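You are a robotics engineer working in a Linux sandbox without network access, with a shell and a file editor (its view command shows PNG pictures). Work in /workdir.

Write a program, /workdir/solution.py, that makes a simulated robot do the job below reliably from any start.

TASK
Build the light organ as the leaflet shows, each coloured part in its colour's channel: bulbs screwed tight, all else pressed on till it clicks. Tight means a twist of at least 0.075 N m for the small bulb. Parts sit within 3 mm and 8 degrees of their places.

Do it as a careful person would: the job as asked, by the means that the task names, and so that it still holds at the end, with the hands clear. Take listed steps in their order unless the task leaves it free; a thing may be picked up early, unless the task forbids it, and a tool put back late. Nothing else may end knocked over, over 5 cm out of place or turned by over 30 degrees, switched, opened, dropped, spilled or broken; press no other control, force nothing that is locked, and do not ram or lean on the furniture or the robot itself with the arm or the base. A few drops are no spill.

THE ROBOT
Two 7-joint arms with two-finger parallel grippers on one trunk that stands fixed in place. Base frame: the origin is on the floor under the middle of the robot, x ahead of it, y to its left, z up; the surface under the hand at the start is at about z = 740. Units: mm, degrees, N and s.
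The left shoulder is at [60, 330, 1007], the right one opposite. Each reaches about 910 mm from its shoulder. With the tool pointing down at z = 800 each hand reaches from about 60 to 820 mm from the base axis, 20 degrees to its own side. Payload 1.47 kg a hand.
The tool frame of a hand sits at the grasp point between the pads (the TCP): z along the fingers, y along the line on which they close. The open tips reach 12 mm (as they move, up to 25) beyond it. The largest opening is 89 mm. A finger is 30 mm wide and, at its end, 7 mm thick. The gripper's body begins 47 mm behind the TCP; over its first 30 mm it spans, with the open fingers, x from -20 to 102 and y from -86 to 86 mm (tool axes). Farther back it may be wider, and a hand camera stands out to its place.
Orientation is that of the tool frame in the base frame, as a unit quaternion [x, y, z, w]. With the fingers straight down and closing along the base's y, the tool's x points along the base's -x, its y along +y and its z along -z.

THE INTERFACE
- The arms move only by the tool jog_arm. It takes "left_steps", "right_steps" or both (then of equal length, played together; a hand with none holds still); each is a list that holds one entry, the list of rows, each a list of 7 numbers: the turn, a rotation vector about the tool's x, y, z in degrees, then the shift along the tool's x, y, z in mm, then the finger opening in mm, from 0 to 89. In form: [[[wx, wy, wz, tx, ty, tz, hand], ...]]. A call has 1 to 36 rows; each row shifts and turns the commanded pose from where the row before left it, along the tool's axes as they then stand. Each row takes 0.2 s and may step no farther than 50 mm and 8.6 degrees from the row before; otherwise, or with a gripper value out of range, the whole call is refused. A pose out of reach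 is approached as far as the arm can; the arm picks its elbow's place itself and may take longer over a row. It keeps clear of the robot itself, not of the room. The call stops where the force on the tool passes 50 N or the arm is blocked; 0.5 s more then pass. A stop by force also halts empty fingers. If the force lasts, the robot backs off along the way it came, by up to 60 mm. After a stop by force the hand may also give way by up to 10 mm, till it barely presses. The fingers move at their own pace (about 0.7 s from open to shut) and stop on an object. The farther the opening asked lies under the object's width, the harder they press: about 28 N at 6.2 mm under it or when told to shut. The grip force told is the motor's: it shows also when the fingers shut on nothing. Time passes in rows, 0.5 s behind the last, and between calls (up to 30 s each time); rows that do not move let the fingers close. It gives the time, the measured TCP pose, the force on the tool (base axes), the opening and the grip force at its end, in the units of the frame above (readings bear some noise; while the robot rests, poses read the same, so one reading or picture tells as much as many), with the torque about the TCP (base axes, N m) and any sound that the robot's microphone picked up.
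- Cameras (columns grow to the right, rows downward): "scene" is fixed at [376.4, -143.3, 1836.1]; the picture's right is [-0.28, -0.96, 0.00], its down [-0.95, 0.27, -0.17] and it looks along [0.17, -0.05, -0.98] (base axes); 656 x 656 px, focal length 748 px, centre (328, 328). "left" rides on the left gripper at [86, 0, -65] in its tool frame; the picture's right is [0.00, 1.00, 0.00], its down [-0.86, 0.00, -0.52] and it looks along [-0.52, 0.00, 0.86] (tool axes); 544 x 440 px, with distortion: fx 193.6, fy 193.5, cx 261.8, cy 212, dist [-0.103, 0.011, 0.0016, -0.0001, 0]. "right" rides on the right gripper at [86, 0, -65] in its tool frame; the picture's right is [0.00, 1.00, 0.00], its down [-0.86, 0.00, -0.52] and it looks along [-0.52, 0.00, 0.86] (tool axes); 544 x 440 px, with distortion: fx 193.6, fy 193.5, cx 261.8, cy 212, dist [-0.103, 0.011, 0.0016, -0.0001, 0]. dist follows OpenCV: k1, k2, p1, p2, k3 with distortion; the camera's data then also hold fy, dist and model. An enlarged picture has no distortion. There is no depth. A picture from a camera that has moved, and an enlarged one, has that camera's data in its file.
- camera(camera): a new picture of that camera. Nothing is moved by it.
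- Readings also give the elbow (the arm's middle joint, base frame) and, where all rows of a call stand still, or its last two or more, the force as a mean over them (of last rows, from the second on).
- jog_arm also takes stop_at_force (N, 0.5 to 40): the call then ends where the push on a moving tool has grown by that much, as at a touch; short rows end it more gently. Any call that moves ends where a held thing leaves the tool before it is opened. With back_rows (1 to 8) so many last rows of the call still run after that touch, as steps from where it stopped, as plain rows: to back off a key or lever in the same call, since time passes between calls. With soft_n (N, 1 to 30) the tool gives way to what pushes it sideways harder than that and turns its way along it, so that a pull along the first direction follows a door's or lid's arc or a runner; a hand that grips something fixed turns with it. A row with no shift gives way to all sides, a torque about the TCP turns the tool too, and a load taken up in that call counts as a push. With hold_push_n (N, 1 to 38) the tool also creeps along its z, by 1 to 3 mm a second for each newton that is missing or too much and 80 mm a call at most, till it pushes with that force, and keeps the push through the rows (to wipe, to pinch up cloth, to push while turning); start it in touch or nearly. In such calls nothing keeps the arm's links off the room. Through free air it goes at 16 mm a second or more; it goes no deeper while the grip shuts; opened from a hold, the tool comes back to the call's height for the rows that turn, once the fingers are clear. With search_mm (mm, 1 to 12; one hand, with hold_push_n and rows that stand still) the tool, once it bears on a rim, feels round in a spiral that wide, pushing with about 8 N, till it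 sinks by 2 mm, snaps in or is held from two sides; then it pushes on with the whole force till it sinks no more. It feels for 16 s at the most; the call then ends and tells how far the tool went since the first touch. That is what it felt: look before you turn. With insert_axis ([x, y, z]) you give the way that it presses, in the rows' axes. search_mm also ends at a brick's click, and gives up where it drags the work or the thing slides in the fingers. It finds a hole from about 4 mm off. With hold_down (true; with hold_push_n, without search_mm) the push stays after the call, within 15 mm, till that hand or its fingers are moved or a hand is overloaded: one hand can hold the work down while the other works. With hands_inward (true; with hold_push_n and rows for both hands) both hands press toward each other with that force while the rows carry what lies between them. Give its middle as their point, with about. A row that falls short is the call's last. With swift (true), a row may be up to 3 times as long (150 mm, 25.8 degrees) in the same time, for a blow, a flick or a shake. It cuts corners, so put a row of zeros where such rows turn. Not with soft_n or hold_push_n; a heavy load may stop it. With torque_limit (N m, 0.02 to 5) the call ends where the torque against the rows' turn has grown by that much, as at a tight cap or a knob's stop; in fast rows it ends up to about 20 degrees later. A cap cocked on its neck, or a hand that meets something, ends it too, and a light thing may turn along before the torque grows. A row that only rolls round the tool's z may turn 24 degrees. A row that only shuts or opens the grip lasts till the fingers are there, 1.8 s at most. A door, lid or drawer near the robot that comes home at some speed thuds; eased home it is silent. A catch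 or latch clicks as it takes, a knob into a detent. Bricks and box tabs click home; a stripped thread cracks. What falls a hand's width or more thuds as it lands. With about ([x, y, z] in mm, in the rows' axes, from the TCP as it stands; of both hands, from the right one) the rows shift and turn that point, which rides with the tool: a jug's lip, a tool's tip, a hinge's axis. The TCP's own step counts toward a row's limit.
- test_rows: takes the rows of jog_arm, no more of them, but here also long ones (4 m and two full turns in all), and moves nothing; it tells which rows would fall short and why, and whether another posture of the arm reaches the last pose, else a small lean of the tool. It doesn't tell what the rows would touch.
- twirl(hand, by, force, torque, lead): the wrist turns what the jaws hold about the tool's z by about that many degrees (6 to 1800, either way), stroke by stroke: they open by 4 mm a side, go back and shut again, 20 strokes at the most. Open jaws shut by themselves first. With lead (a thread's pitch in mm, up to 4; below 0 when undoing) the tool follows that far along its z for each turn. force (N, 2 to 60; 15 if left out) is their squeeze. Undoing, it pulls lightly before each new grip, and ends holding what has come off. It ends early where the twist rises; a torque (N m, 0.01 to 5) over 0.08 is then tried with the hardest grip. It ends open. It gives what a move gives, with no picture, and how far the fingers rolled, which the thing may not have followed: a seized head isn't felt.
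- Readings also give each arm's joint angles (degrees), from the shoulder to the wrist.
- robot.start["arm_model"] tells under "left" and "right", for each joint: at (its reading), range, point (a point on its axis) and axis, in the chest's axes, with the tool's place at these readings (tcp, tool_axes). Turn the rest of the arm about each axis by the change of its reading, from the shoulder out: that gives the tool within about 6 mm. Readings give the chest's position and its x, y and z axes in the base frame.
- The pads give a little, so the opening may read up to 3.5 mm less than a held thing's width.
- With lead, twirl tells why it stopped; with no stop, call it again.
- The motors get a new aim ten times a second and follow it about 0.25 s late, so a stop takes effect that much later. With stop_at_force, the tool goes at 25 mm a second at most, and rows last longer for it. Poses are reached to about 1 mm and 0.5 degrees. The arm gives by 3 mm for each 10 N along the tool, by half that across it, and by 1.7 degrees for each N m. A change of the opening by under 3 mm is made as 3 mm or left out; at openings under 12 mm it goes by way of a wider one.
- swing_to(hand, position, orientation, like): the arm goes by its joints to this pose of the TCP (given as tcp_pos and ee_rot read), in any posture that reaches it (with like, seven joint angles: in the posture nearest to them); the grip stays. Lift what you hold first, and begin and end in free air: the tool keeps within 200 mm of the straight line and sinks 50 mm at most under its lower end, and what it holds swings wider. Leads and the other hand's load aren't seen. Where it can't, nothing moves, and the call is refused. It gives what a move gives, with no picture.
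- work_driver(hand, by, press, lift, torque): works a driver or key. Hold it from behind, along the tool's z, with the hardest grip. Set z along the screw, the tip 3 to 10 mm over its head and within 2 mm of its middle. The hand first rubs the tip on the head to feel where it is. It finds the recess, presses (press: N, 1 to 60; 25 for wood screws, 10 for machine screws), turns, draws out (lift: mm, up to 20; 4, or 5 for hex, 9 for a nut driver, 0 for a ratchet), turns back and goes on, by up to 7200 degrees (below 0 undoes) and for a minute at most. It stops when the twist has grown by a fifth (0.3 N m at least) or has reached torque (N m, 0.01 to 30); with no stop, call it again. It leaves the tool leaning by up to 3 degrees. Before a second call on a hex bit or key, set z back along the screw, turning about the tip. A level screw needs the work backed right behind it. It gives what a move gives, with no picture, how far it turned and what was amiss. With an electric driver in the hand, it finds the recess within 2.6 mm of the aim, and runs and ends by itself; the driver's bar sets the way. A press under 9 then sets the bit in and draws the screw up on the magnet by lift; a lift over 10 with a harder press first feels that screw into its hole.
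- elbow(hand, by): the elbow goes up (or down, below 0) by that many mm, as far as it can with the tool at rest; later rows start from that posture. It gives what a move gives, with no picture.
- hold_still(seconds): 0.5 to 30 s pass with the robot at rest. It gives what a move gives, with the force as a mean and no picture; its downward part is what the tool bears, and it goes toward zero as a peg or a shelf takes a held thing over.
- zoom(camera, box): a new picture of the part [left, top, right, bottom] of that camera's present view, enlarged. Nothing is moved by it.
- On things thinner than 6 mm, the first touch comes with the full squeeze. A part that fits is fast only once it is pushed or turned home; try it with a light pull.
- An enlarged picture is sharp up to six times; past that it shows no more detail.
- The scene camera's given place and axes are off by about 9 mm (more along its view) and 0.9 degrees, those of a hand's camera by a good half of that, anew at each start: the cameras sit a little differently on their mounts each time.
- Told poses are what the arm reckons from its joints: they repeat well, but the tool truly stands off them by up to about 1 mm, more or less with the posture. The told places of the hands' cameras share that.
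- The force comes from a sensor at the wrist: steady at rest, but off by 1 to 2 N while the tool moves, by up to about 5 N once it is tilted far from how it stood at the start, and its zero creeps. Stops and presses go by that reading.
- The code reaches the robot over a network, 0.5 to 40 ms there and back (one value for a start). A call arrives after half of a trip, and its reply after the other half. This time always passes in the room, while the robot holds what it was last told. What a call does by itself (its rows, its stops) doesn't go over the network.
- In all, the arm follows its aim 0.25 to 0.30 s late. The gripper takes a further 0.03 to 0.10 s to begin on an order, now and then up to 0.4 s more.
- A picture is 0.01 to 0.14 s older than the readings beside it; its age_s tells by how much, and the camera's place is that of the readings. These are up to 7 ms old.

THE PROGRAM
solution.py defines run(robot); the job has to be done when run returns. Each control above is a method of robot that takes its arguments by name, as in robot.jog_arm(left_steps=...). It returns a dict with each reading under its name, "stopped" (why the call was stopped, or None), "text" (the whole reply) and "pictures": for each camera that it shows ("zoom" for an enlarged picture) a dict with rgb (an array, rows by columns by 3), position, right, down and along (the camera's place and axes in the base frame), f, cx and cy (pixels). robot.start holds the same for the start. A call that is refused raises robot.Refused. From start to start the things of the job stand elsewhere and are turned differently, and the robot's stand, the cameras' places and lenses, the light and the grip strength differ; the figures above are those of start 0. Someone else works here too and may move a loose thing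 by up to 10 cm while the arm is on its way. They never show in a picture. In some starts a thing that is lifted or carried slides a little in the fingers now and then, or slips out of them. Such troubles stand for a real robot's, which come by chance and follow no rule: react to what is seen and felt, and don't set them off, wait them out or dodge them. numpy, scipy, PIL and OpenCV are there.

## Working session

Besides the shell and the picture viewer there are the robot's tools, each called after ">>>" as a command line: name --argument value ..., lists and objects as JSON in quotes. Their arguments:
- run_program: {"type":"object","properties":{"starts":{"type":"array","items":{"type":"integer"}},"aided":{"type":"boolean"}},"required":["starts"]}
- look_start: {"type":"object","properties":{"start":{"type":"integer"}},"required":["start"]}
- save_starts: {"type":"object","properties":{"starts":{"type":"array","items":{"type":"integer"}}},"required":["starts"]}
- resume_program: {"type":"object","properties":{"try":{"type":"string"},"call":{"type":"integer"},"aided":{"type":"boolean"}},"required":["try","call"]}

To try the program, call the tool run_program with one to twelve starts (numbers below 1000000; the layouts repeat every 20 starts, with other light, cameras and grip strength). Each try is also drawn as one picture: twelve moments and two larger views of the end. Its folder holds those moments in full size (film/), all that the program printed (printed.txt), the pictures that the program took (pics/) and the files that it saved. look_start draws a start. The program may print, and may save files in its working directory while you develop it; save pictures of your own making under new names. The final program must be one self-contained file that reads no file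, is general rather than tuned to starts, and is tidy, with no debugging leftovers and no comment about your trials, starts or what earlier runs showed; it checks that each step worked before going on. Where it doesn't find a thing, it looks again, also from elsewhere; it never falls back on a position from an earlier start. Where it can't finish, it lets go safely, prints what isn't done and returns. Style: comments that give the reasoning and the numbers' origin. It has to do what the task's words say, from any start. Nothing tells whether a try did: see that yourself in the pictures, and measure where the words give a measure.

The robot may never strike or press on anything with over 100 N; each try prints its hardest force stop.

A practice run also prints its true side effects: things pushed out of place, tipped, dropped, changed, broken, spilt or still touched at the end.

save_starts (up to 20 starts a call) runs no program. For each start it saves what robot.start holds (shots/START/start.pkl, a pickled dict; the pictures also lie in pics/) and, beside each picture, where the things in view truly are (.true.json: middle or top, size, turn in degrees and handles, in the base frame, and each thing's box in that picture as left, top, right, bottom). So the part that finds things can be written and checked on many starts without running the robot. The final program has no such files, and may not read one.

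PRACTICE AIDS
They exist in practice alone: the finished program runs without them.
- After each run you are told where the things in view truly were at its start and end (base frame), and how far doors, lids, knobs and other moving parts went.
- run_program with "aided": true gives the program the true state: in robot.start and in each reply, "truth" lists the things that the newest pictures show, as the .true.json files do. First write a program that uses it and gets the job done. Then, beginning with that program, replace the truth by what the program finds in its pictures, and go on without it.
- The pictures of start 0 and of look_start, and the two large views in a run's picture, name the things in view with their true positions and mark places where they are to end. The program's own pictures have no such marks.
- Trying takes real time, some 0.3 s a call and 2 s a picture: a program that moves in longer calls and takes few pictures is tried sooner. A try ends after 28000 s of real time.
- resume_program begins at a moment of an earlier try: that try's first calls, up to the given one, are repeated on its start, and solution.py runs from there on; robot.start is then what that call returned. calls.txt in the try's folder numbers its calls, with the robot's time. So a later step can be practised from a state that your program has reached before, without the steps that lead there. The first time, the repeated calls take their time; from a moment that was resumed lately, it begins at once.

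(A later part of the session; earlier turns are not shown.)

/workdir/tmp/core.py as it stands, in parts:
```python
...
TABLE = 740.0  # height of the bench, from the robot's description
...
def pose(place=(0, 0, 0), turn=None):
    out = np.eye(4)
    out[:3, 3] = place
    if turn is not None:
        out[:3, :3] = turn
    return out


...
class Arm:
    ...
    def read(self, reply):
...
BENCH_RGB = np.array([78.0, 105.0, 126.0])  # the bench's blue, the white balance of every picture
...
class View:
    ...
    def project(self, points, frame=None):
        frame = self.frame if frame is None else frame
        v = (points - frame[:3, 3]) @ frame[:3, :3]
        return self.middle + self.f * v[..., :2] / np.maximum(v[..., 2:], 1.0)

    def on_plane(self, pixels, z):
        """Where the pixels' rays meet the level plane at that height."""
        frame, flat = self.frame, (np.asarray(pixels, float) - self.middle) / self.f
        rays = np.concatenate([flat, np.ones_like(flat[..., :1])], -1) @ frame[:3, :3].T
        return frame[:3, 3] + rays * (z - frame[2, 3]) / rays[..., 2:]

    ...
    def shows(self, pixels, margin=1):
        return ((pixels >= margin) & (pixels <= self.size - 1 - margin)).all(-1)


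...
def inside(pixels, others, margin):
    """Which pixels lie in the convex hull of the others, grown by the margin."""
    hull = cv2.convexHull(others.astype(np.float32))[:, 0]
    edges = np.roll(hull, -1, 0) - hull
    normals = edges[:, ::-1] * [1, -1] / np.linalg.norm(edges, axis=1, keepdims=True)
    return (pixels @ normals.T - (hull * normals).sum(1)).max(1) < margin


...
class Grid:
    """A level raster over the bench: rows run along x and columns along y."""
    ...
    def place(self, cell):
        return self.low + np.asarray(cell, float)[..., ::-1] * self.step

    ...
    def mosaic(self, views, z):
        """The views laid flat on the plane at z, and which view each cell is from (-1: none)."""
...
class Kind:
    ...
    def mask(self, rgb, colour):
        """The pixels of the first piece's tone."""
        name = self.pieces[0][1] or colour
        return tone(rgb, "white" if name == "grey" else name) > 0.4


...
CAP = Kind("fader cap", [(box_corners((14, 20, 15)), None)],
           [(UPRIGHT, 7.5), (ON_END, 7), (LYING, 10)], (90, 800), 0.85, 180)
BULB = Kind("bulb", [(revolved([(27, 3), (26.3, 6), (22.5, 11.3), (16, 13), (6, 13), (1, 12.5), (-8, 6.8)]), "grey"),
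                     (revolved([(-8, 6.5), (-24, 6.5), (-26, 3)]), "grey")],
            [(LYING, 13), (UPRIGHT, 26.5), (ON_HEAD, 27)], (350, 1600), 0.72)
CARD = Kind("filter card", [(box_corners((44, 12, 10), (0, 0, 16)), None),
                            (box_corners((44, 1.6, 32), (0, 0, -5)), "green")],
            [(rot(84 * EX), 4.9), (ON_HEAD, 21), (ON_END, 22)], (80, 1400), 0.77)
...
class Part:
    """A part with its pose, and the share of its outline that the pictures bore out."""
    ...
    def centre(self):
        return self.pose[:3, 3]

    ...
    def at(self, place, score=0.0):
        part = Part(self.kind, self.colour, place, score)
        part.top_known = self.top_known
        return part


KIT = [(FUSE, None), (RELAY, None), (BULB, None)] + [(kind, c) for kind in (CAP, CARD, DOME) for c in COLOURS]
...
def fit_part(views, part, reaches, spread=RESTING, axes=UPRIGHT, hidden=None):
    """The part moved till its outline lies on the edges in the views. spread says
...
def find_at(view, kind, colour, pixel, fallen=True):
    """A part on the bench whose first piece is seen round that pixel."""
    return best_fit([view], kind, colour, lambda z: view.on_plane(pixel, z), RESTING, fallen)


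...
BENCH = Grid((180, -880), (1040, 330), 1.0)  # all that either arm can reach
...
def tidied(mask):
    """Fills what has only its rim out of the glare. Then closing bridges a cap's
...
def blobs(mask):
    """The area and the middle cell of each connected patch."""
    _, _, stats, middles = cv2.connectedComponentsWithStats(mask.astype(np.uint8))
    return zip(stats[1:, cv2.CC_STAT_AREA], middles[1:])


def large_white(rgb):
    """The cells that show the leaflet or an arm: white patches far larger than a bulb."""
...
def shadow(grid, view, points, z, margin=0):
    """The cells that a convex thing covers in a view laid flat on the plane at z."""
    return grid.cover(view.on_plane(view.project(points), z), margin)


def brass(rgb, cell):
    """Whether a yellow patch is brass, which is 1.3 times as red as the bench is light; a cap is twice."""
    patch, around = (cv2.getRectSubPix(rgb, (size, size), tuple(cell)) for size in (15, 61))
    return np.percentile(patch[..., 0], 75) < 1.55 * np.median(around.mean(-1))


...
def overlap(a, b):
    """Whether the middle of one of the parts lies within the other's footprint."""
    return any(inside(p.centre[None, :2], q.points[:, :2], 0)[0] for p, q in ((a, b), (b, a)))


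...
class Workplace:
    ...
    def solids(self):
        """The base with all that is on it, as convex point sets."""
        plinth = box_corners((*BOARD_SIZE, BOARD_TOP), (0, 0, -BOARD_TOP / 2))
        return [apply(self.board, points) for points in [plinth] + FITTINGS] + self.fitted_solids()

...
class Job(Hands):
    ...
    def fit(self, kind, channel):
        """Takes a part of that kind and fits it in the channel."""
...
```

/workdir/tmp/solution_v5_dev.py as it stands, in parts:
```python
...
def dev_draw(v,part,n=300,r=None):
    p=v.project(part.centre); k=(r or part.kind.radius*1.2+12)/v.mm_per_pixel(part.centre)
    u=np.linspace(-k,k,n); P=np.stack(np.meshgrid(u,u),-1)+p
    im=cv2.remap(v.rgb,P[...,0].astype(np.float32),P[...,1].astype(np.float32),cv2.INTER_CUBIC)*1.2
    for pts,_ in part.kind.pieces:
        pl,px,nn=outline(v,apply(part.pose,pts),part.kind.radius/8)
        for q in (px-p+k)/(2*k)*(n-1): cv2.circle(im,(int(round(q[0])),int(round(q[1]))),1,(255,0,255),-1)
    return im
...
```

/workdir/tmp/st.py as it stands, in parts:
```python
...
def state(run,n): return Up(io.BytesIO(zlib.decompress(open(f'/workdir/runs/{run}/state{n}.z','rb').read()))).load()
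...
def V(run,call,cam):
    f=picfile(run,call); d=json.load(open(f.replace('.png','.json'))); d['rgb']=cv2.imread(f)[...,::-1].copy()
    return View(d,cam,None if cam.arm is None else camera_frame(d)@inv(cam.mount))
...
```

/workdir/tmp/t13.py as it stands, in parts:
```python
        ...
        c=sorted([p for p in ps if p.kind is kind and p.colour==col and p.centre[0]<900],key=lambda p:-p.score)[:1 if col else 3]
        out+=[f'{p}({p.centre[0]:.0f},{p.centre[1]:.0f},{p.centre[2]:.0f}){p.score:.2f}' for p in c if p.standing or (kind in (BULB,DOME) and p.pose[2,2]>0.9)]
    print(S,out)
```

>>> run_program --starts '[0,1,2,3,4,5,6,7,8,9]'

```text
start 0: the program ran to its end; ended at 133 s after 108 calls; force stops 0; side effects: none; picture: runs/025_start0/film.png
truly, at the start (base frame, mm): light organ base middle [400.0, -249.0, 761.0], turned -162.0 degrees; red filter card middle [398.0, -439.0, 745.0], turned -60.0 degrees; cartridge fuse middle [765.0, -236.0, 745.0], turned 71.0 degrees; lamp relay middle [461.0, -52.0, 748.0], turned 87.0 degrees; red fader cap middle [791.0, -313.0, 747.0], turned -89.0 degrees; small bulb middle [690.0, -128.0, 753.0], turned -99.0 degrees; red lamp dome middle [617.0, -291.0, 765.0], turned -44.0 degrees; yellow filter card middle [704.0, -197.0, 745.0], turned 173.0 degrees; cartridge fuse middle [533.0, 45.0, 745.0], turned -134.0 degrees; lamp relay middle [768.0, 53.0, 748.0], turned 80.0 degrees; yellow fader cap middle [476.0, -493.0, 747.0], turned 161.0 degrees; small bulb middle [741.0, -34.0, 753.0], turned -108.0 degrees; yellow lamp dome middle [761.0, -404.0, 765.0], turned -56.0 degrees; blue filter card middle [704.0, -272.0, 745.0], turned 36.0 degrees; cartridge fuse middle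 [595.0, 6.0, 745.0], turned -84.0 degrees; lamp relay middle [385.0, 81.0, 748.0], turned -157.0 degrees
truly, at the end (base frame, mm): light organ base middle [400.0, -249.0, 761.0], turned -162.0 degrees; red filter card middle [398.0, -439.0, 745.0], turned -60.0 degrees; cartridge fuse middle [765.0, -236.0, 745.0], turned 71.0 degrees; lamp relay middle [461.0, -52.0, 748.0], turned 87.0 degrees; red fader cap middle [791.0, -313.0, 747.0], turned -89.0 degrees; small bulb middle [690.0, -128.0, 753.0], turned -99.0 degrees; red lamp dome middle [617.0, -291.0, 765.0], turned -44.0 degrees; yellow filter card middle [704.0, -197.0, 745.0], turned 173.0 degrees; cartridge fuse middle [533.0, 45.0, 745.0], turned -134.0 degrees; lamp relay middle [768.0, 53.0, 748.0], turned 80.0 degrees; yellow fader cap middle [476.0, -493.0, 747.0], turned 161.0 degrees; small bulb middle [741.0, -34.0, 753.0], turned -108.0 degrees; yellow lamp dome middle [761.0, -404.0, 765.0], turned -56.0 degrees; blue filter card middle [704.0, -272.0, 745.0], turned 36.0 degrees; cartridge fuse middle [595.0, 6.0, 745.0], turned -84.0 degrees; lamp relay middle [385.0, 81.0, 748.0], turned -157.0 degrees

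start 1: the program ran to its end; ended at 130 s after 108 calls; force stops 0; side effects: none; picture: runs/025_start1/film.png
truly, at the start (base frame, mm): light organ base middle [583.0, -336.0, 761.0], turned -92.0 degrees; red filter card middle [667.0, -504.0, 745.0], turned -4.0 degrees; cartridge fuse middle [466.0, 14.0, 745.0], turned 40.0 degrees; lamp relay middle [570.0, -26.0, 748.0], turned -95.0 degrees; red fader cap middle [783.0, -489.0, 747.0], turned -158.0 degrees; small bulb middle [766.0, -370.0, 753.0], turned -67.0 degrees; red lamp dome middle [720.0, -255.0, 765.0], turned 177.0 degrees; yellow filter card middle [645.0, -728.0, 745.0], turned 167.0 degrees; cartridge fuse middle [599.0, -81.0, 745.0], turned 82.0 degrees; lamp relay middle [457.0, -228.0, 748.0], turned -140.0 degrees; yellow fader cap middle [491.0, -600.0, 747.0], turned 177.0 degrees; small bulb middle [510.0, -50.0, 753.0], turned 102.0 degrees; yellow lamp dome middle [758.0, -613.0, 765.0], turned 152.0 degrees; blue filter card middle [441.0, -486.0, 745.0], turned -8.0 degrees; cartridge fuse middle [397.0, -383.0, 745.0], turned 85.0 degrees; lamp relay middle [701.0, -361.0, 748.0], turned -78.0 degrees
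truly, at the end (base frame, mm): light organ base middle [583.0, -336.0, 761.0], turned -92.0 degrees; red filter card middle [667.0, -504.0, 745.0], turned -4.0 degrees; cartridge fuse middle [466.0, 14.0, 745.0], turned 40.0 degrees; lamp relay middle [570.0, -26.0, 748.0], turned -95.0 degrees; red fader cap middle [783.0, -489.0, 747.0], turned -158.0 degrees; small bulb middle [766.0, -370.0, 753.0], turned -67.0 degrees; red lamp dome middle [720.0, -255.0, 765.0], turned 177.0 degrees; yellow filter card middle [645.0, -728.0, 745.0], turned 167.0 degrees; cartridge fuse middle [599.0, -81.0, 745.0], turned 82.0 degrees; lamp relay middle [457.0, -228.0, 748.0], turned -140.0 degrees; yellow fader cap middle [491.0, -600.0, 747.0], turned 177.0 degrees; small bulb middle [510.0, -50.0, 753.0], turned 102.0 degrees; yellow lamp dome middle [758.0, -613.0, 765.0], turned 152.0 degrees; blue filter card middle [441.0, -486.0, 745.0], turned -8.0 degrees; cartridge fuse middle [397.0, -383.0, 745.0], turned 85.0 degrees; lamp relay middle [701.0, -361.0, 748.0], turned -78.0 degrees

start 2: the program ran to its end; ended at 134 s after 108 calls; force stops 0; side effects: none; picture: runs/025_start2/film.png
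truly, at the start (base frame, mm): light organ base middle [578.0, -240.0, 761.0], turned -90.0 degrees; red filter card middle [759.0, -412.0, 745.0], turned 55.0 degrees; cartridge fuse middle [432.0, -156.0, 745.0], turned 101.0 degrees; lamp relay middle [773.0, 77.0, 748.0], turned 90.0 degrees; red fader cap middle [700.0, -251.0, 747.0], turned 149.0 degrees; small bulb middle [354.0, 95.0, 753.0], turned -96.0 degrees; red lamp dome middle [492.0, -540.0, 765.0], turned -72.0 degrees; yellow filter card middle [721.0, -515.0, 745.0], turned -155.0 degrees; cartridge fuse middle [725.0, -323.0, 745.0], turned -107.0 degrees; lamp relay middle [769.0, -205.0, 748.0], turned -141.0 degrees; yellow fader cap middle [770.0, -323.0, 747.0], turned -40.0 degrees; small bulb middle [696.0, -201.0, 753.0], turned -158.0 degrees; yellow lamp dome middle [621.0, -544.0, 765.0], turned -70.0 degrees; blue filter card middle [352.0, -353.0, 745.0], turned 179.0 degrees; cartridge fuse middle [603.0, -107.0, 745.0], turned 8.0 degrees; lamp relay middle [387.0, -117.0, 748.0], turned 24.0 degrees
truly, at the end (base frame, mm): light organ base middle [578.0, -240.0, 761.0], turned -90.0 degrees; red filter card middle [759.0, -412.0, 745.0], turned 55.0 degrees; cartridge fuse middle [432.0, -156.0, 745.0], turned 101.0 degrees; lamp relay middle [773.0, 77.0, 748.0], turned 90.0 degrees; red fader cap middle [700.0, -251.0, 747.0], turned 149.0 degrees; small bulb middle [354.0, 95.0, 753.0], turned -96.0 degrees; red lamp dome middle [492.0, -540.0, 765.0], turned -72.0 degrees; yellow filter card middle [721.0, -515.0, 745.0], turned -155.0 degrees; cartridge fuse middle [725.0, -323.0, 745.0], turned -107.0 degrees; lamp relay middle [769.0, -205.0, 748.0], turned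 -141.0 degrees; yellow fader cap middle [770.0, -323.0, 747.0], turned -40.0 degrees; small bulb middle [696.0, -201.0, 753.0], turned -158.0 degrees; yellow lamp dome middle [621.0, -544.0, 765.0], turned -70.0 degrees; blue filter card middle [352.0, -353.0, 745.0], turned 179.0 degrees; cartridge fuse middle [603.0, -107.0, 745.0], turned 8.0 degrees; lamp relay middle [387.0, -117.0, 748.0], turned 24.0 degrees

start 3: the program ran to its end; ended at 126 s after 108 calls; force stops 0; side effects: none; picture: runs/025_start3/film.png
truly, at the start (base frame, mm): light organ base middle [578.0, -240.0, 761.0], turned -90.0 degrees; red filter card middle [740.0, -299.0, 745.0], turned -118.0 degrees; cartridge fuse middle [709.0, -229.0, 745.0], turned 139.0 degrees; lamp relay middle [487.0, 91.0, 748.0], turned -28.0 degrees; red fader cap middle [870.0, -506.0, 747.0], turned 43.0 degrees; small bulb middle [392.0, -190.0, 753.0], turned -114.0 degrees; red lamp dome middle [703.0, -423.0, 765.0], turned -101.0 degrees; yellow filter card middle [682.0, -510.0, 745.0], turned 109.0 degrees; cartridge fuse middle [567.0, 57.0, 745.0], turned 10.0 degrees; lamp relay middle [341.0, -143.0, 748.0], turned 67.0 degrees; yellow fader cap middle [774.0, -484.0, 747.0], turned -34.0 degrees; small bulb middle [424.0, -104.0, 753.0], turned 33.0 degrees; yellow lamp dome middle [582.0, -588.0, 765.0], turned 67.0 degrees; blue filter card middle [453.0, -440.0, 745.0], turned 124.0 degrees; cartridge fuse middle [453.0, -303.0, 745.0], turned -89.0 degrees; lamp relay middle [519.0, 2.0, 748.0], turned 90.0 degrees
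truly, at the end (base frame, mm): light organ base middle [578.0, -240.0, 761.0], turned -90.0 degrees; red filter card middle [740.0, -299.0, 745.0], turned -118.0 degrees; cartridge fuse middle [709.0, -229.0, 745.0], turned 139.0 degrees; lamp relay middle [487.0, 91.0, 748.0], turned -28.0 degrees; red fader cap middle [870.0, -506.0, 747.0], turned 43.0 degrees; small bulb middle [392.0, -190.0, 753.0], turned -114.0 degrees; red lamp dome middle [703.0, -423.0, 765.0], turned -101.0 degrees; yellow filter card middle [682.0, -510.0, 745.0], turned 109.0 degrees; cartridge fuse middle [567.0, 57.0, 745.0], turned 10.0 degrees; lamp relay middle [341.0, -143.0, 748.0], turned 67.0 degrees; yellow fader cap middle [774.0, -484.0, 747.0], turned -34.0 degrees; small bulb middle [424.0, -104.0, 753.0], turned 33.0 degrees; yellow lamp dome middle [582.0, -588.0, 765.0], turned 67.0 degrees; blue filter card middle [453.0, -440.0, 745.0], turned 124.0 degrees; cartridge fuse middle [453.0, -303.0, 745.0], turned -89.0 degrees; lamp relay middle [519.0, 2.0, 748.0], turned 90.0 degrees

start 4: the program ran to its end; ended at 125 s after 108 calls; force stops 0; side effects: none; picture: runs/025_start4/film.png
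truly, at the start (base frame, mm): light organ base middle [470.0, -212.0, 761.0], turned 179.0 degrees; red filter card middle [758.0, -184.0, 745.0], turned -114.0 degrees; cartridge fuse middle [470.0, -376.0, 745.0], turned 162.0 degrees; lamp relay middle [835.0, 39.0, 748.0], turned 144.0 degrees; red fader cap middle [423.0, -338.0, 747.0], turned -99.0 degrees; small bulb middle [778.0, -253.0, 753.0], turned -39.0 degrees; red lamp dome middle [727.0, -388.0, 765.0], turned 170.0 degrees; yellow filter card middle [564.0, -398.0, 748.0], turned -118.0 degrees; cartridge fuse middle [719.0, -99.0, 745.0], turned 162.0 degrees; lamp relay middle [500.0, 65.0, 748.0], turned -94.0 degrees; yellow fader cap middle [474.0, -575.0, 747.0], turned -21.0 degrees; small bulb middle [646.0, -126.0, 753.0], turned -135.0 degrees; yellow lamp dome middle [718.0, -613.0, 765.0], turned -172.0 degrees; blue filter card middle [366.0, -471.0, 745.0], turned -152.0 degrees; cartridge fuse middle [632.0, -349.0, 745.0], turned -123.0 degrees; lamp relay middle [631.0, -298.0, 748.0], turned -3.0 degrees
truly, at the end (base frame, mm): light organ base middle [470.0, -212.0, 761.0], turned 179.0 degrees; red filter card middle [758.0, -184.0, 745.0], turned -114.0 degrees; cartridge fuse middle [470.0, -376.0, 745.0], turned 162.0 degrees; lamp relay middle [835.0, 39.0, 748.0], turned 144.0 degrees; red fader cap middle [423.0, -338.0, 747.0], turned -99.0 degrees; small bulb middle [778.0, -253.0, 753.0], turned -39.0 degrees; red lamp dome middle [727.0, -388.0, 765.0], turned 170.0 degrees; yellow filter card middle [564.0, -398.0, 748.0], turned -118.0 degrees; cartridge fuse middle [719.0, -99.0, 745.0], turned 162.0 degrees; lamp relay middle [500.0, 65.0, 748.0], turned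 -94.0 degrees; yellow fader cap middle [474.0, -575.0, 747.0], turned -21.0 degrees; small bulb middle [646.0, -126.0, 753.0], turned -135.0 degrees; yellow lamp dome middle [718.0, -613.0, 765.0], turned -172.0 degrees; blue filter card middle [366.0, -471.0, 745.0], turned -152.0 degrees; cartridge fuse middle [632.0, -349.0, 745.0], turned -123.0 degrees; lamp relay middle [631.0, -298.0, 748.0], turned -3.0 degrees

start 5: the program ran to its end; ended at 132 s after 108 calls; force stops 0; side effects: none; picture: runs/025_start5/film.png
truly, at the start (base frame, mm): light organ base middle [546.0, -236.0, 761.0], turned -90.0 degrees; red filter card middle [492.0, -500.0, 745.0], turned -162.0 degrees; cartridge fuse middle [773.0, -73.0, 745.0], turned 158.0 degrees; lamp relay middle [565.0, 6.0, 748.0], turned -151.0 degrees; red fader cap middle [547.0, -540.0, 747.0], turned -154.0 degrees; small bulb middle [352.0, -52.0, 753.0], turned -133.0 degrees; red lamp dome middle [681.0, -592.0, 765.0], turned -73.0 degrees; yellow filter card middle [410.0, -288.0, 745.0], turned -56.0 degrees; cartridge fuse middle [547.0, 53.0, 745.0], turned -38.0 degrees; lamp relay middle [349.0, -140.0, 748.0], turned 142.0 degrees; yellow fader cap middle [686.0, -312.0, 747.0], turned 172.0 degrees; small bulb middle [466.0, 37.0, 753.0], turned -65.0 degrees; yellow lamp dome middle [764.0, -345.0, 765.0], turned -81.0 degrees; blue filter card middle [718.0, -426.0, 745.0], turned 164.0 degrees; cartridge fuse middle [712.0, -31.0, 745.0], turned 177.0 degrees; lamp relay middle [407.0, -107.0, 748.0], turned -89.0 degrees
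truly, at the end (base frame, mm): light organ base middle [546.0, -236.0, 761.0], turned -90.0 degrees; red filter card middle [492.0, -500.0, 745.0], turned -162.0 degrees; cartridge fuse middle [773.0, -73.0, 745.0], turned 158.0 degrees; lamp relay middle [565.0, 6.0, 748.0], turned -151.0 degrees; red fader cap middle [547.0, -540.0, 747.0], turned -154.0 degrees; small bulb middle [352.0, -52.0, 753.0], turned -133.0 degrees; red lamp dome middle [681.0, -592.0, 765.0], turned -73.0 degrees; yellow filter card middle [410.0, -288.0, 745.0], turned -56.0 degrees; cartridge fuse middle [547.0, 53.0, 745.0], turned -38.0 degrees; lamp relay middle [349.0, -140.0, 748.0], turned 142.0 degrees; yellow fader cap middle [686.0, -312.0, 747.0], turned 172.0 degrees; small bulb middle [466.0, 37.0, 753.0], turned -65.0 degrees; yellow lamp dome middle [764.0, -345.0, 765.0], turned -81.0 degrees; blue filter card middle [718.0, -426.0, 745.0], turned 164.0 degrees; cartridge fuse middle [712.0, -31.0, 745.0], turned 177.0 degrees; lamp relay middle [407.0, -107.0, 748.0], turned -89.0 degrees

start 6: the program ran to its end; ended at 126 s after 104 calls; force stops 0; side effects: none; picture: runs/025_start6/film.png
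truly, at the start (base frame, mm): light organ base middle [576.0, -251.0, 761.0], turned 0.0 degrees; red filter card middle [608.0, -527.0, 745.0], turned 157.0 degrees; cartridge fuse middle [527.0, -135.0, 745.0], turned 0.0 degrees; lamp relay middle [443.0, 79.0, 748.0], turned 166.0 degrees; red fader cap middle [787.0, -511.0, 747.0], turned 44.0 degrees; small bulb middle [358.0, -198.0, 753.0], turned 85.0 degrees; red lamp dome middle [504.0, -565.0, 765.0], turned 94.0 degrees; yellow filter card middle [767.0, -377.0, 745.0], turned 19.0 degrees; cartridge fuse middle [505.0, 93.0, 745.0], turned 96.0 degrees; lamp relay middle [420.0, -58.0, 748.0], turned -168.0 degrees; yellow fader cap middle [406.0, -484.0, 747.0], turned 136.0 degrees; small bulb middle [584.0, 3.0, 753.0], turned 84.0 degrees; yellow lamp dome middle [707.0, -539.0, 765.0], turned -135.0 degrees; blue filter card middle [332.0, -375.0, 745.0], turned -69.0 degrees; cartridge fuse middle [439.0, 28.0, 745.0], turned -36.0 degrees; lamp relay middle [703.0, 21.0, 748.0], turned -103.0 degrees
truly, at the end (base frame, mm): light organ base middle [576.0, -251.0, 761.0], turned 0.0 degrees; red filter card middle [608.0, -527.0, 745.0], turned 157.0 degrees; cartridge fuse middle [527.0, -135.0, 745.0], turned 0.0 degrees; lamp relay middle [443.0, 79.0, 748.0], turned 166.0 degrees; red fader cap middle [787.0, -511.0, 747.0], turned 44.0 degrees; small bulb middle [358.0, -198.0, 753.0], turned 85.0 degrees; red lamp dome middle [504.0, -565.0, 765.0], turned 94.0 degrees; yellow filter card middle [767.0, -377.0, 745.0], turned 19.0 degrees; cartridge fuse middle [505.0, 93.0, 745.0], turned 96.0 degrees; lamp relay middle [420.0, -58.0, 748.0], turned -168.0 degrees; yellow fader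 cap middle [406.0, -484.0, 747.0], turned 136.0 degrees; small bulb middle [584.0, 3.0, 753.0], turned 84.0 degrees; yellow lamp dome middle [707.0, -539.0, 765.0], turned -135.0 degrees; blue filter card middle [332.0, -375.0, 745.0], turned -69.0 degrees; cartridge fuse middle [439.0, 28.0, 745.0], turned -36.0 degrees; lamp relay middle [703.0, 21.0, 748.0], turned -103.0 degrees

start 7: the program ran to its end; ended at 134 s after 108 calls; force stops 0; side effects: none; picture: runs/025_start7/film.png
truly, at the start (base frame, mm): light organ base middle [628.0, -214.0, 761.0], turned -174.0 degrees; red filter card middle [356.0, -439.0, 745.0], turned -67.0 degrees; cartridge fuse middle [400.0, -109.0, 745.0], turned 104.0 degrees; lamp relay middle [391.0, -37.0, 748.0], turned 73.0 degrees; red fader cap middle [662.0, -452.0, 747.0], turned -77.0 degrees; small bulb middle [772.0, -58.0, 753.0], turned -48.0 degrees; red lamp dome middle [666.0, -387.0, 773.0], turned -87.0 degrees; yellow filter card middle [463.0, -212.0, 745.0], turned 72.0 degrees; cartridge fuse middle [524.0, 31.0, 745.0], turned 46.0 degrees; lamp relay middle [591.0, -16.0, 748.0], turned 19.0 degrees; yellow fader cap middle [455.0, -432.0, 747.0], turned -81.0 degrees; small bulb middle [750.0, 6.0, 753.0], turned -38.0 degrees; yellow lamp dome middle [740.0, -511.0, 765.0], turned 107.0 degrees; blue filter card middle [417.0, -293.0, 745.0], turned -38.0 degrees; cartridge fuse middle [775.0, 84.0, 745.0], turned -162.0 degrees; lamp relay middle [460.0, -133.0, 748.0], turned -149.0 degrees
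truly, at the end (base frame, mm): light organ base middle [628.0, -214.0, 761.0], turned -174.0 degrees; red filter card middle [356.0, -439.0, 745.0], turned -67.0 degrees; cartridge fuse middle [400.0, -109.0, 745.0], turned 104.0 degrees; lamp relay middle [391.0, -37.0, 748.0], turned 73.0 degrees; red fader cap middle [662.0, -452.0, 747.0], turned -77.0 degrees; small bulb middle [772.0, -58.0, 753.0], turned -48.0 degrees; red lamp dome middle [666.0, -387.0, 773.0], turned -87.0 degrees; yellow filter card middle [463.0, -212.0, 745.0], turned 72.0 degrees; cartridge fuse middle [524.0, 31.0, 745.0], turned 46.0 degrees; lamp relay middle [591.0, -16.0, 748.0], turned 19.0 degrees; yellow fader cap middle [455.0, -432.0, 747.0], turned -81.0 degrees; small bulb middle [750.0, 6.0, 753.0], turned -38.0 degrees; yellow lamp dome middle [740.0, -511.0, 765.0], turned 107.0 degrees; blue filter card middle [417.0, -293.0, 745.0], turned -38.0 degrees; cartridge fuse middle [775.0, 84.0, 745.0], turned -162.0 degrees; lamp relay middle [460.0, -133.0, 748.0], turned -149.0 degrees

start 8: the program ran to its end; ended at 132 s after 108 calls; force stops 0; side effects: none; picture: runs/025_start8/film.png
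truly, at the start (base frame, mm): light organ base middle [578.0, -240.0, 761.0], turned -90.0 degrees; red filter card middle [440.0, -205.0, 745.0], turned -39.0 degrees; cartridge fuse middle [416.0, -71.0, 745.0], turned 118.0 degrees; lamp relay middle [585.0, 0.0, 748.0], turned 77.0 degrees; red fader cap middle [446.0, -378.0, 747.0], turned -95.0 degrees; small bulb middle [745.0, -110.0, 753.0], turned -3.0 degrees; red lamp dome middle [684.0, -581.0, 765.0], turned 74.0 degrees; yellow filter card middle [461.0, -309.0, 745.0], turned 53.0 degrees; cartridge fuse middle [513.0, 36.0, 745.0], turned 73.0 degrees; lamp relay middle [731.0, -314.0, 748.0], turned -116.0 degrees; yellow fader cap middle [343.0, -346.0, 747.0], turned -115.0 degrees; small bulb middle [775.0, 51.0, 753.0], turned -20.0 degrees; yellow lamp dome middle [723.0, -464.0, 765.0], turned 145.0 degrees; blue filter card middle [771.0, -245.0, 745.0], turned 52.0 degrees; cartridge fuse middle [362.0, -178.0, 745.0], turned 166.0 degrees; lamp relay middle [736.0, -171.0, 748.0], turned 18.0 degrees
truly, at the end (base frame, mm): light organ base middle [578.0, -240.0, 761.0], turned -90.0 degrees; red filter card middle [440.0, -205.0, 745.0], turned -39.0 degrees; cartridge fuse middle [416.0, -71.0, 745.0], turned 118.0 degrees; lamp relay middle [585.0, 0.0, 748.0], turned 77.0 degrees; red fader cap middle [446.0, -378.0, 747.0], turned -95.0 degrees; small bulb middle [745.0, -110.0, 753.0], turned -3.0 degrees; red lamp dome middle [684.0, -581.0, 765.0], turned 74.0 degrees; yellow filter card middle [461.0, -309.0, 745.0], turned 53.0 degrees; cartridge fuse middle [513.0, 36.0, 745.0], turned 73.0 degrees; lamp relay middle [731.0, -314.0, 748.0], turned -116.0 degrees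; yellow fader cap middle [343.0, -346.0, 747.0], turned -115.0 degrees; small bulb middle [775.0, 51.0, 753.0], turned -20.0 degrees; yellow lamp dome middle [723.0, -464.0, 765.0], turned 145.0 degrees; blue filter card middle [771.0, -245.0, 745.0], turned 52.0 degrees; cartridge fuse middle [362.0, -178.0, 745.0], turned 166.0 degrees; lamp relay middle [736.0, -171.0, 748.0], turned 18.0 degrees

start 9: the program ran to its end; ended at 130 s after 108 calls; force stops 0; side effects: none; picture: runs/025_start9/film.png
truly, at the start (base frame, mm): light organ base middle [439.0, -244.0, 761.0], turned -167.0 degrees; red filter card middle [680.0, -148.0, 745.0], turned 177.0 degrees; cartridge fuse middle [488.0, 115.0, 745.0], turned 67.0 degrees; lamp relay middle [422.0, -8.0, 748.0], turned -178.0 degrees; red fader cap middle [632.0, -290.0, 747.0], turned -33.0 degrees; small bulb middle [665.0, 106.0, 753.0], turned 95.0 degrees; red lamp dome middle [712.0, -539.0, 765.0], turned 146.0 degrees; yellow filter card middle [706.0, -363.0, 745.0], turned -150.0 degrees; cartridge fuse middle [361.0, -87.0, 745.0], turned -28.0 degrees; lamp relay middle [716.0, -6.0, 748.0], turned 110.0 degrees; yellow fader cap middle [441.0, -382.0, 747.0], turned 39.0 degrees; small bulb middle [426.0, -68.0, 753.0], turned -171.0 degrees; yellow lamp dome middle [812.0, -508.0, 765.0], turned 75.0 degrees; blue filter card middle [730.0, -283.0, 745.0], turned 59.0 degrees; cartridge fuse middle [590.0, 46.0, 745.0], turned -38.0 degrees; lamp relay middle [735.0, -63.0, 748.0], turned -145.0 degrees
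truly, at the end (base frame, mm): light organ base middle [439.0, -244.0, 761.0], turned -167.0 degrees; red filter card middle [680.0, -148.0, 745.0], turned 177.0 degrees; cartridge fuse middle [488.0, 115.0, 745.0], turned 67.0 degrees; lamp relay middle [422.0, -8.0, 748.0], turned -178.0 degrees; red fader cap middle [632.0, -290.0, 747.0], turned -33.0 degrees; small bulb middle [665.0, 106.0, 753.0], turned 95.0 degrees; red lamp dome middle [712.0, -539.0, 765.0], turned 146.0 degrees; yellow filter card middle [706.0, -363.0, 745.0], turned -150.0 degrees; cartridge fuse middle [361.0, -87.0, 745.0], turned -28.0 degrees; lamp relay middle [716.0, -6.0, 748.0], turned 110.0 degrees; yellow fader cap middle [441.0, -382.0, 747.0], turned 39.0 degrees; small bulb middle [426.0, -68.0, 753.0], turned -171.0 degrees; yellow lamp dome middle [812.0, -508.0, 765.0], turned 75.0 degrees; blue filter card middle [730.0, -283.0, 745.0], turned 59.0 degrees; cartridge fuse middle [590.0, 46.0, 745.0], turned -38.0 degrees; lamp relay middle [735.0, -63.0, 748.0], turned -145.0 degrees
```

```bash
cd /workdir; grep -h -E "skip|sweep|spot|^board|Error" runs/025_start*/log.txt | cut -c1-160 | tr '\n' ';'; cat > tmp/sw.py <<'E'
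exec(open('/workdir/tmp/st.py').read())
def load(run):
    n=max(int(re.findall(r'state(\d+)',f)[0]) for f in glob.glob(f'/workdir/runs/{run}/state*.z'))
    job=state(run,n); cams={c.name:c for c in job.cameras.values()}
    z=[int(l.split()[0]) for l in open(f'/workdir/runs/{run}/calls.txt') if l.split() and l.split()[-1]=='zoom']
    zs=[c for s in job.calls for c,_ in s]
    # refused calls are counted by the robot's list or not; match by order
    allz=z[:len(job.calls[0])]+z[-len(job.calls[1]):]
    vs=[V(run,c,cams[nm]) for c,(_,nm) in zip(allz,job.calls[0]+job.calls[1])]
    return job,vs[:len(job.calls[0])],vs[len(job.calls[0]):]
def truth(run):
    s=1000+int(run.split('start')[1])%20
    d=json.load(open(glob.glob(f'/workdir/shots/{s}/pics/*scene*.true.json')[0])); return d['things'] if isinstance(d,dict) else d
E
cat > tmp/t31.py <<'E'
exec(open('/workdir/tmp/sw.py').read())
ims=[]
for run in sys.argv[1:]:
    job,a,b=load(run); print(a[0].f,a[0].size,len(a),len(b))
    rgb,source=BENCH.mosaic(a,TABLE+10); ims.append(rgb[::-1,::-1])
ims=[cv2.resize(np.clip(im,0,255).astype(np.uint8),None,fx=.7,fy=.7,interpolation=cv2.INTER_AREA) for im in ims]
cv2.imwrite('/workdir/tmp/a.png',np.vstack([np.hstack(ims[i:i+2]) for i in range(0,len(ims),2)])[...,::-1])
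E
python3 tmp/t31.py 025_start0 025_start4 025_start6 025_start9
```

```text
sweep 72.02 @44;spot [405.0 -247.5 762.0] -162 @44;board [399.0 -249.4 762.0] -162.54 @66;sweep 73.36 @44;spot [580.0 -337.5 762.0] -93 @44;board [582.6 -336.7 762.0] -92.11 @66;sweep 72.5 @44;spot [577.5 -242.5 762.0] -90 @44;board [576.6 -240.6 762.0] -90.42 @66;sweep 75.53 @44;spot [580.0 -240.0 762.0] -90 @44;board [577.4 -239.8 762.0] -90.1 @66;sweep 68.29 @44;spot [467.5 -207.5 762.0] 180 @44;board [468.8 -211.8 762.0] 178.83 @66;sweep 76.19 @44;spot [545.0 -235.0 762.0] -90 @44;board [546.4 -234.9 762.0] -89.54 @66;sweep 74.54 @44;spot [570.0 -255.0 762.0] 0 @44;board [576.5 -250.9 762.0] -0.25 @62;sweep 73.02 @44;spot [620.0 -212.5 762.0] -174 @44;board [626.3 -214.2 762.0] -173.91 @66;sweep 69.87 @44;spot [577.5 -240.0 762.0] -90 @44;board [579.0 -239.5 762.0] -89.88 @66;sweep 73.9 @44;spot [432.5 -242.5 762.0] -168 @44;board [439.1 -242.9 762.0] -166.87 @66;444.6 [544 442] 20 20
444.6 [544 442] 20 20
444.6 [544 442] 20 20
444.6 [544 442] 20 20
```

View /workdir/tmp/a.png

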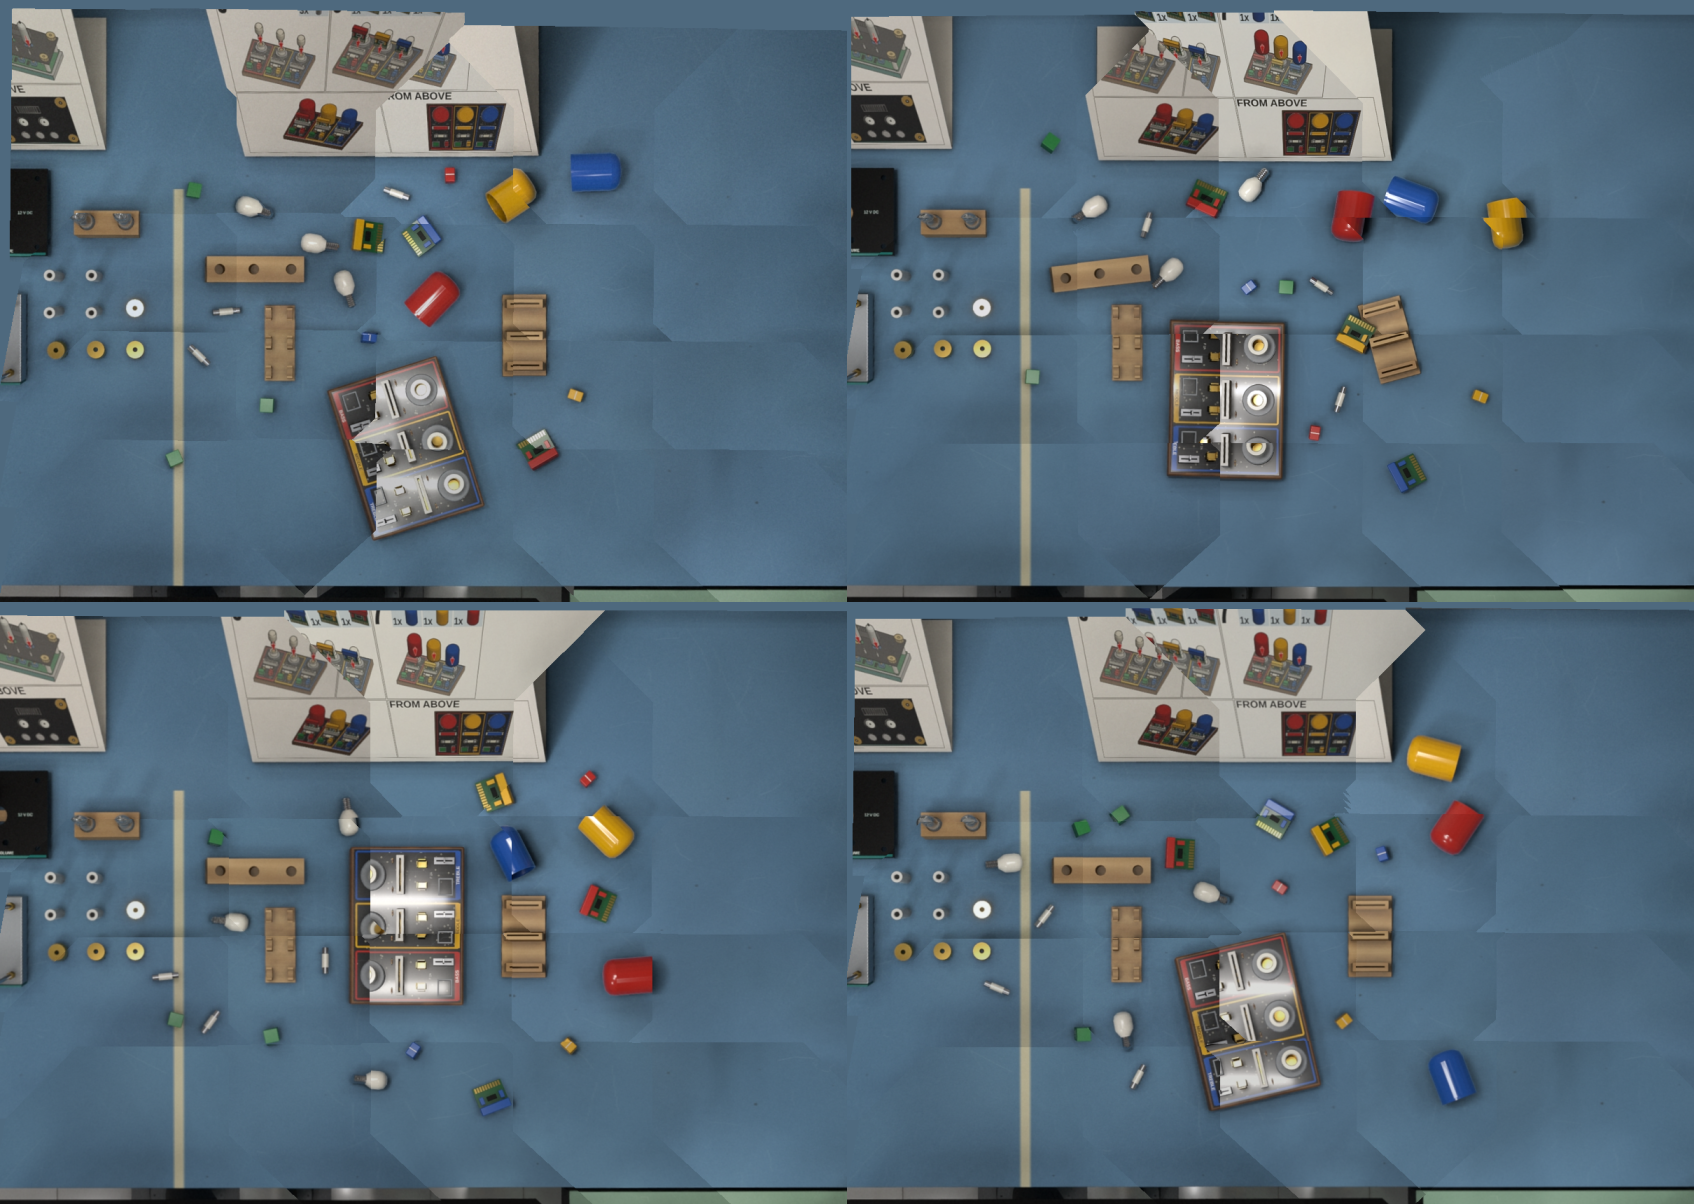

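```bash
cd /workdir && cat > tmp/new1.py <<'E'
def sightings(view, solids):
    z = TABLE + 10
    corners = view.on_plane(view.size * np.array([[0, 0], [0, 1], [1, 0], [1, 1]]), z)[:, :2]
    grid = Grid(corners.min(0), corners.max(0), 1.0)
    rgb = grid.mosaic([view], z)[0]
    for points in solids:
        rgb[shadow(grid, view, points, z)] = BENCH_RGB
    rgb[large_white(rgb)] = BENCH_RGB
    for kind, colour in KIT:
        for area, cell in blobs(tidied(kind.mask(rgb, colour))):
            if kind.area[0] < area < kind.area[1] and not (kind is CAP and colour == "yellow" and brass(rgb, cell)):
                yield kind, colour, view, view.project(np.r_[grid.place(cell), z])

def confirmed(views, part):
    views = [view for view in views if view.shows(view.project(part.points)).all()]
    if not views: return part.at(part.pose)
    part = fit_part(views, part, (3, 2, 1.5))
    scores = sorted(fit_part([view], part, (1.5,), (0.7, 0.7, 0.02, 0.02, 0.02, 1)).score for view in views)
    part.scores=scores
    part.score = np.mean(scores[-2:])
    return part

def find_parts2(views, solids):
    seen = [s for view in views for s in sightings(view, solids)]
    fits = []; n=0
    for kind, colour, view, pixel in sorted(seen, key=lambda s: (-s[0].radius, np.linalg.norm(s[3] - s[2].size / 2))):
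        there = [fit for fit in fits if inside(pixel[None], view.project(fit.points), 0)[0]]
        if any(fit.likeness > 0.85 for fit in there) or sum(fit.kind is kind for fit in there) >= 2: continue
        n+=1
        fits.append(confirmed(views, find_at(view, kind, colour, pixel, False)))
    parts = []
    for part in sorted(fits, key=lambda part: -part.score ** 2 * part.kind.radius):
        if part.score > 0.25 and not any(overlap(part, other) for other in parts):
            parts.append(part)
    print(len(seen),n,end=' ')
    return parts
E
cat > tmp/t32.py <<'E'
exec(open('/workdir/tmp/sw.py').read()); exec(open('/workdir/tmp/new1.py').read())
out=[]
for run in sys.argv[1:]:
    job,a,b=load(run); T=truth(run)
    for views in (a,b)[:1]:
        t0=time.time(); P=find_parts2(views,job.solids()); 
        s=''; used=set()
        for t in T:
            if 'base' in t['name']: continue
            c=np.array(t['centre']); m=[p for p in P if p.kind.name.split()[-1] in t['name'] and (p.colour or '') in t['name'] and np.linalg.norm(p.centre[:2]-c[:2])<12]
            if not m: s+=f" MISS {t['name']} {c[:2]}"; continue
            p=m[0]; used.add(id(p)); out.append((p.kind.name,p.colour,p.score,np.linalg.norm(p.centre-c)))
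            if np.linalg.norm(p.centre-c)>4.5 or p.likeness<0.75: s+=f" [{p} {p.centre-c} {p.likeness:.2f}]"
        print(run,f'{time.time()-t0:.0f}s',s,'\n    other:',[(str(p),p.centre[:2].round().astype(int).tolist(),round(float(p.likeness),2),len(p.scores)) for p in P if id(p) not in used and p.likeness>0.45])
for k in sorted(set((o[0],o[1] or '') for o in out)):
    v=np.array([o[2:] for o in out if (o[0],o[1] or '')==k]); print(k,np.percentile(v[:,0],[0,10,50,90]),'err',np.percentile(v[:,1],[50,100]))
E
python3 tmp/t32.py 025_start{0,1,2,3,4,5,6,7,8,9}
```

```text
187 92 025_start0 7s  
    other: [('blue dome', [789, -521], 1.55, 1), ('bulb', [627, -166], 0.92, 2), ('blue fader cap', [557, -198], 0.99, 4), ('bulb', [602, 133], 0.68, 2), ('bulb', [720, 149], 0.57, 2)]
206 100 025_start1 8s  MISS red filter card [ 667. -504.] 
    other: [('blue dome', [627, -614], 1.43, 2), ('blue fader cap', [451, -396], 0.97, 4), ('relay', [667, -504], 0.81, 4), ('bulb', [736, -19], 0.79, 4), ('bulb', [720, 102], 0.7, 2), ('red fader cap', [678, -521], 0.8, 5), ('bulb', [601, 41], 0.67, 2), ('bulb', [720, 47], 0.58, 4), ('yellow fader cap', [540, 35], 0.46, 4)]
178 73 025_start2 9s  [relay [-1.79 -0.52 -0.25] 0.75] 
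    other: [('blue dome', [669, -434], 1.44, 2), ('bulb', [601, 133], 1.34, 1), ('bulb', [724, -106], 0.97, 3), ('blue fader cap', [376, -281], 0.97, 4), ('bulb', [720, 149], 0.77, 2)]
202 104 025_start3 8s  
    other: [('blue dome', [367, -377], 1.41, 4), ('bulb', [601, 133], 1.29, 1), ('bulb', [758, -171], 0.91, 2), ('blue fader cap', [681, -598], 0.93, 4), ('bulb', [721, 150], 0.57, 2)]
183 93 025_start4 7s  [relay [ 0.45  0.16 -0.25] 0.71] 
    other: [('blue dome', [748, -481], 1.55, 2), ('bulb', [602, 133], 1.34, 1), ('bulb', [739, -18], 0.91, 4), ('blue fader cap', [630, -245], 1.0, 2), ('bulb', [721, 150], 0.67, 2), ('fuse', [519, 307], 0.49, 1)]
204 96 025_start5 8s  [yellow fader cap [0.52 1.75 0.5 ] 0.72] 
    other: [('blue dome', [737, -165], 1.52, 4), ('bulb', [715, 26], 0.98, 4), ('blue fader cap', [441, -381], 0.89, 4), ('bulb', [602, 133], 0.69, 2), ('red fader cap', [1004, -281], 0.66, 1), ('bulb', [720, 149], 0.55, 2), ('red fader cap', [849, -315], 0.45, 3)]
192 103 025_start6 8s  
    other: [('blue dome', [679, -400], 1.47, 2), ('bulb', [733, -167], 0.96, 4), ('blue fader cap', [398, -264], 0.89, 4), ('bulb', [601, 132], 0.69, 2), ('bulb', [720, 148], 0.62, 2)]
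186 97 025_start7 8s  [yellow fader cap [-2.78 -2.57  0.5 ] 0.73] 
    other: [('blue dome', [554, -599], 1.38, 4), ('bulb', [758, -349], 0.93, 4), ('blue fader cap', [514, -524], 0.9, 4), ('bulb', [601, 132], 0.71, 2), ('bulb', [719, 149], 0.55, 2), ('yellow fader cap', [540, 192], 0.46, 2)]
213 119 025_start8 9s  [yellow fader cap [ 1.1  -0.09  0.5 ] 0.72] [blue filter card [-0.16  0.39 -0.1 ] 0.72] 
    other: [('blue dome', [562, -582], 1.43, 4), ('bulb', [771, -43], 0.97, 2), ('blue fader cap', [355, -246], 0.96, 4), ('bulb', [601, 133], 0.7, 2), ('bulb', [720, 149], 0.57, 2), ('red fader cap', [1003, -250], 0.62, 1), ('fuse', [512, 307], 0.58, 1)]
196 90 025_start9 8s  [yellow fader cap [0.58 2.23 0.5 ] 0.73] 
    other: [('blue dome', [360, -532], 1.51, 1), ('bulb', [622, -191], 0.89, 2), ('blue fader cap', [680, -435], 0.93, 4), ('bulb', [602, 133], 0.69, 2), ('bulb', [721, 149], 0.59, 2)]
('bulb', '') [0.59 0.6  0.69 0.75] err [1.57 2.9 ]
('dome', 'red') [0.72 0.87 0.91 0.94] err [2.01 3.76]
('dome', 'yellow') [0.63 0.71 0.83 0.86] err [2.17 2.79]
('fader cap', 'red') [0.7  0.72 0.79 0.83] err [1.88 2.96]
('fader cap', 'yellow') [0.61 0.61 0.71 0.75] err [1.97 3.82]
('filter card', 'blue') [0.55 0.59 0.67 0.71] err [1.93 3.67]
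('filter card', 'red') [0.66 0.66 0.69 0.74] err [1.8  2.08]
('filter card', 'yellow') [0.59 0.59 0.66 0.69] err [2.07 3.86]
('fuse', '') [0.49 0.52 0.56 0.62] err [1.   2.83]
('relay', '') [0.66 0.78 0.82 0.86] err [1.44 2.72]
```

```bash
cd /workdir && cat > tmp/t33.py <<'E'
exec(open('/workdir/tmp/sw.py').read()); exec(open('/workdir/tmp/new1.py').read())
rows=[]
for run,xy,kind,col in (('025_start1',(667,-504),CARD,'red'),('025_start1',(736,-19),BULB,None),('025_start1',(720,102),BULB,None),('025_start2',(601,133),BULB,None),('025_start7',(455,-432),CAP,'yellow')):
    job,a,b=load(run); c=np.array([*xy,748.]); ims=[]
    for v in a+b:
        if v.shows(v.project(c),15):
            S=[s for s in sightings(v,job.solids()) if s[0] is kind and s[1]==col and np.linalg.norm(s[3]-v.project(c))<40]
            p=find_at(v,kind,col,S[0][3],False) if S else Part(kind,col,pose(c))
            im=dev_draw(v,p,180,45); cv2.putText(im,f'{p.score:.2f}',(2,14),0,.5,(255,255,255)); ims.append(im)
    rows.append(np.hstack((ims+[ims[0]*0]*9)[:9]))
cv2.imwrite('/workdir/tmp/a.png',np.clip(np.vstack(rows),0,255).astype(np.uint8)[...,::-1])
E
python3 tmp/t33.py
```

```text
(no output)
```

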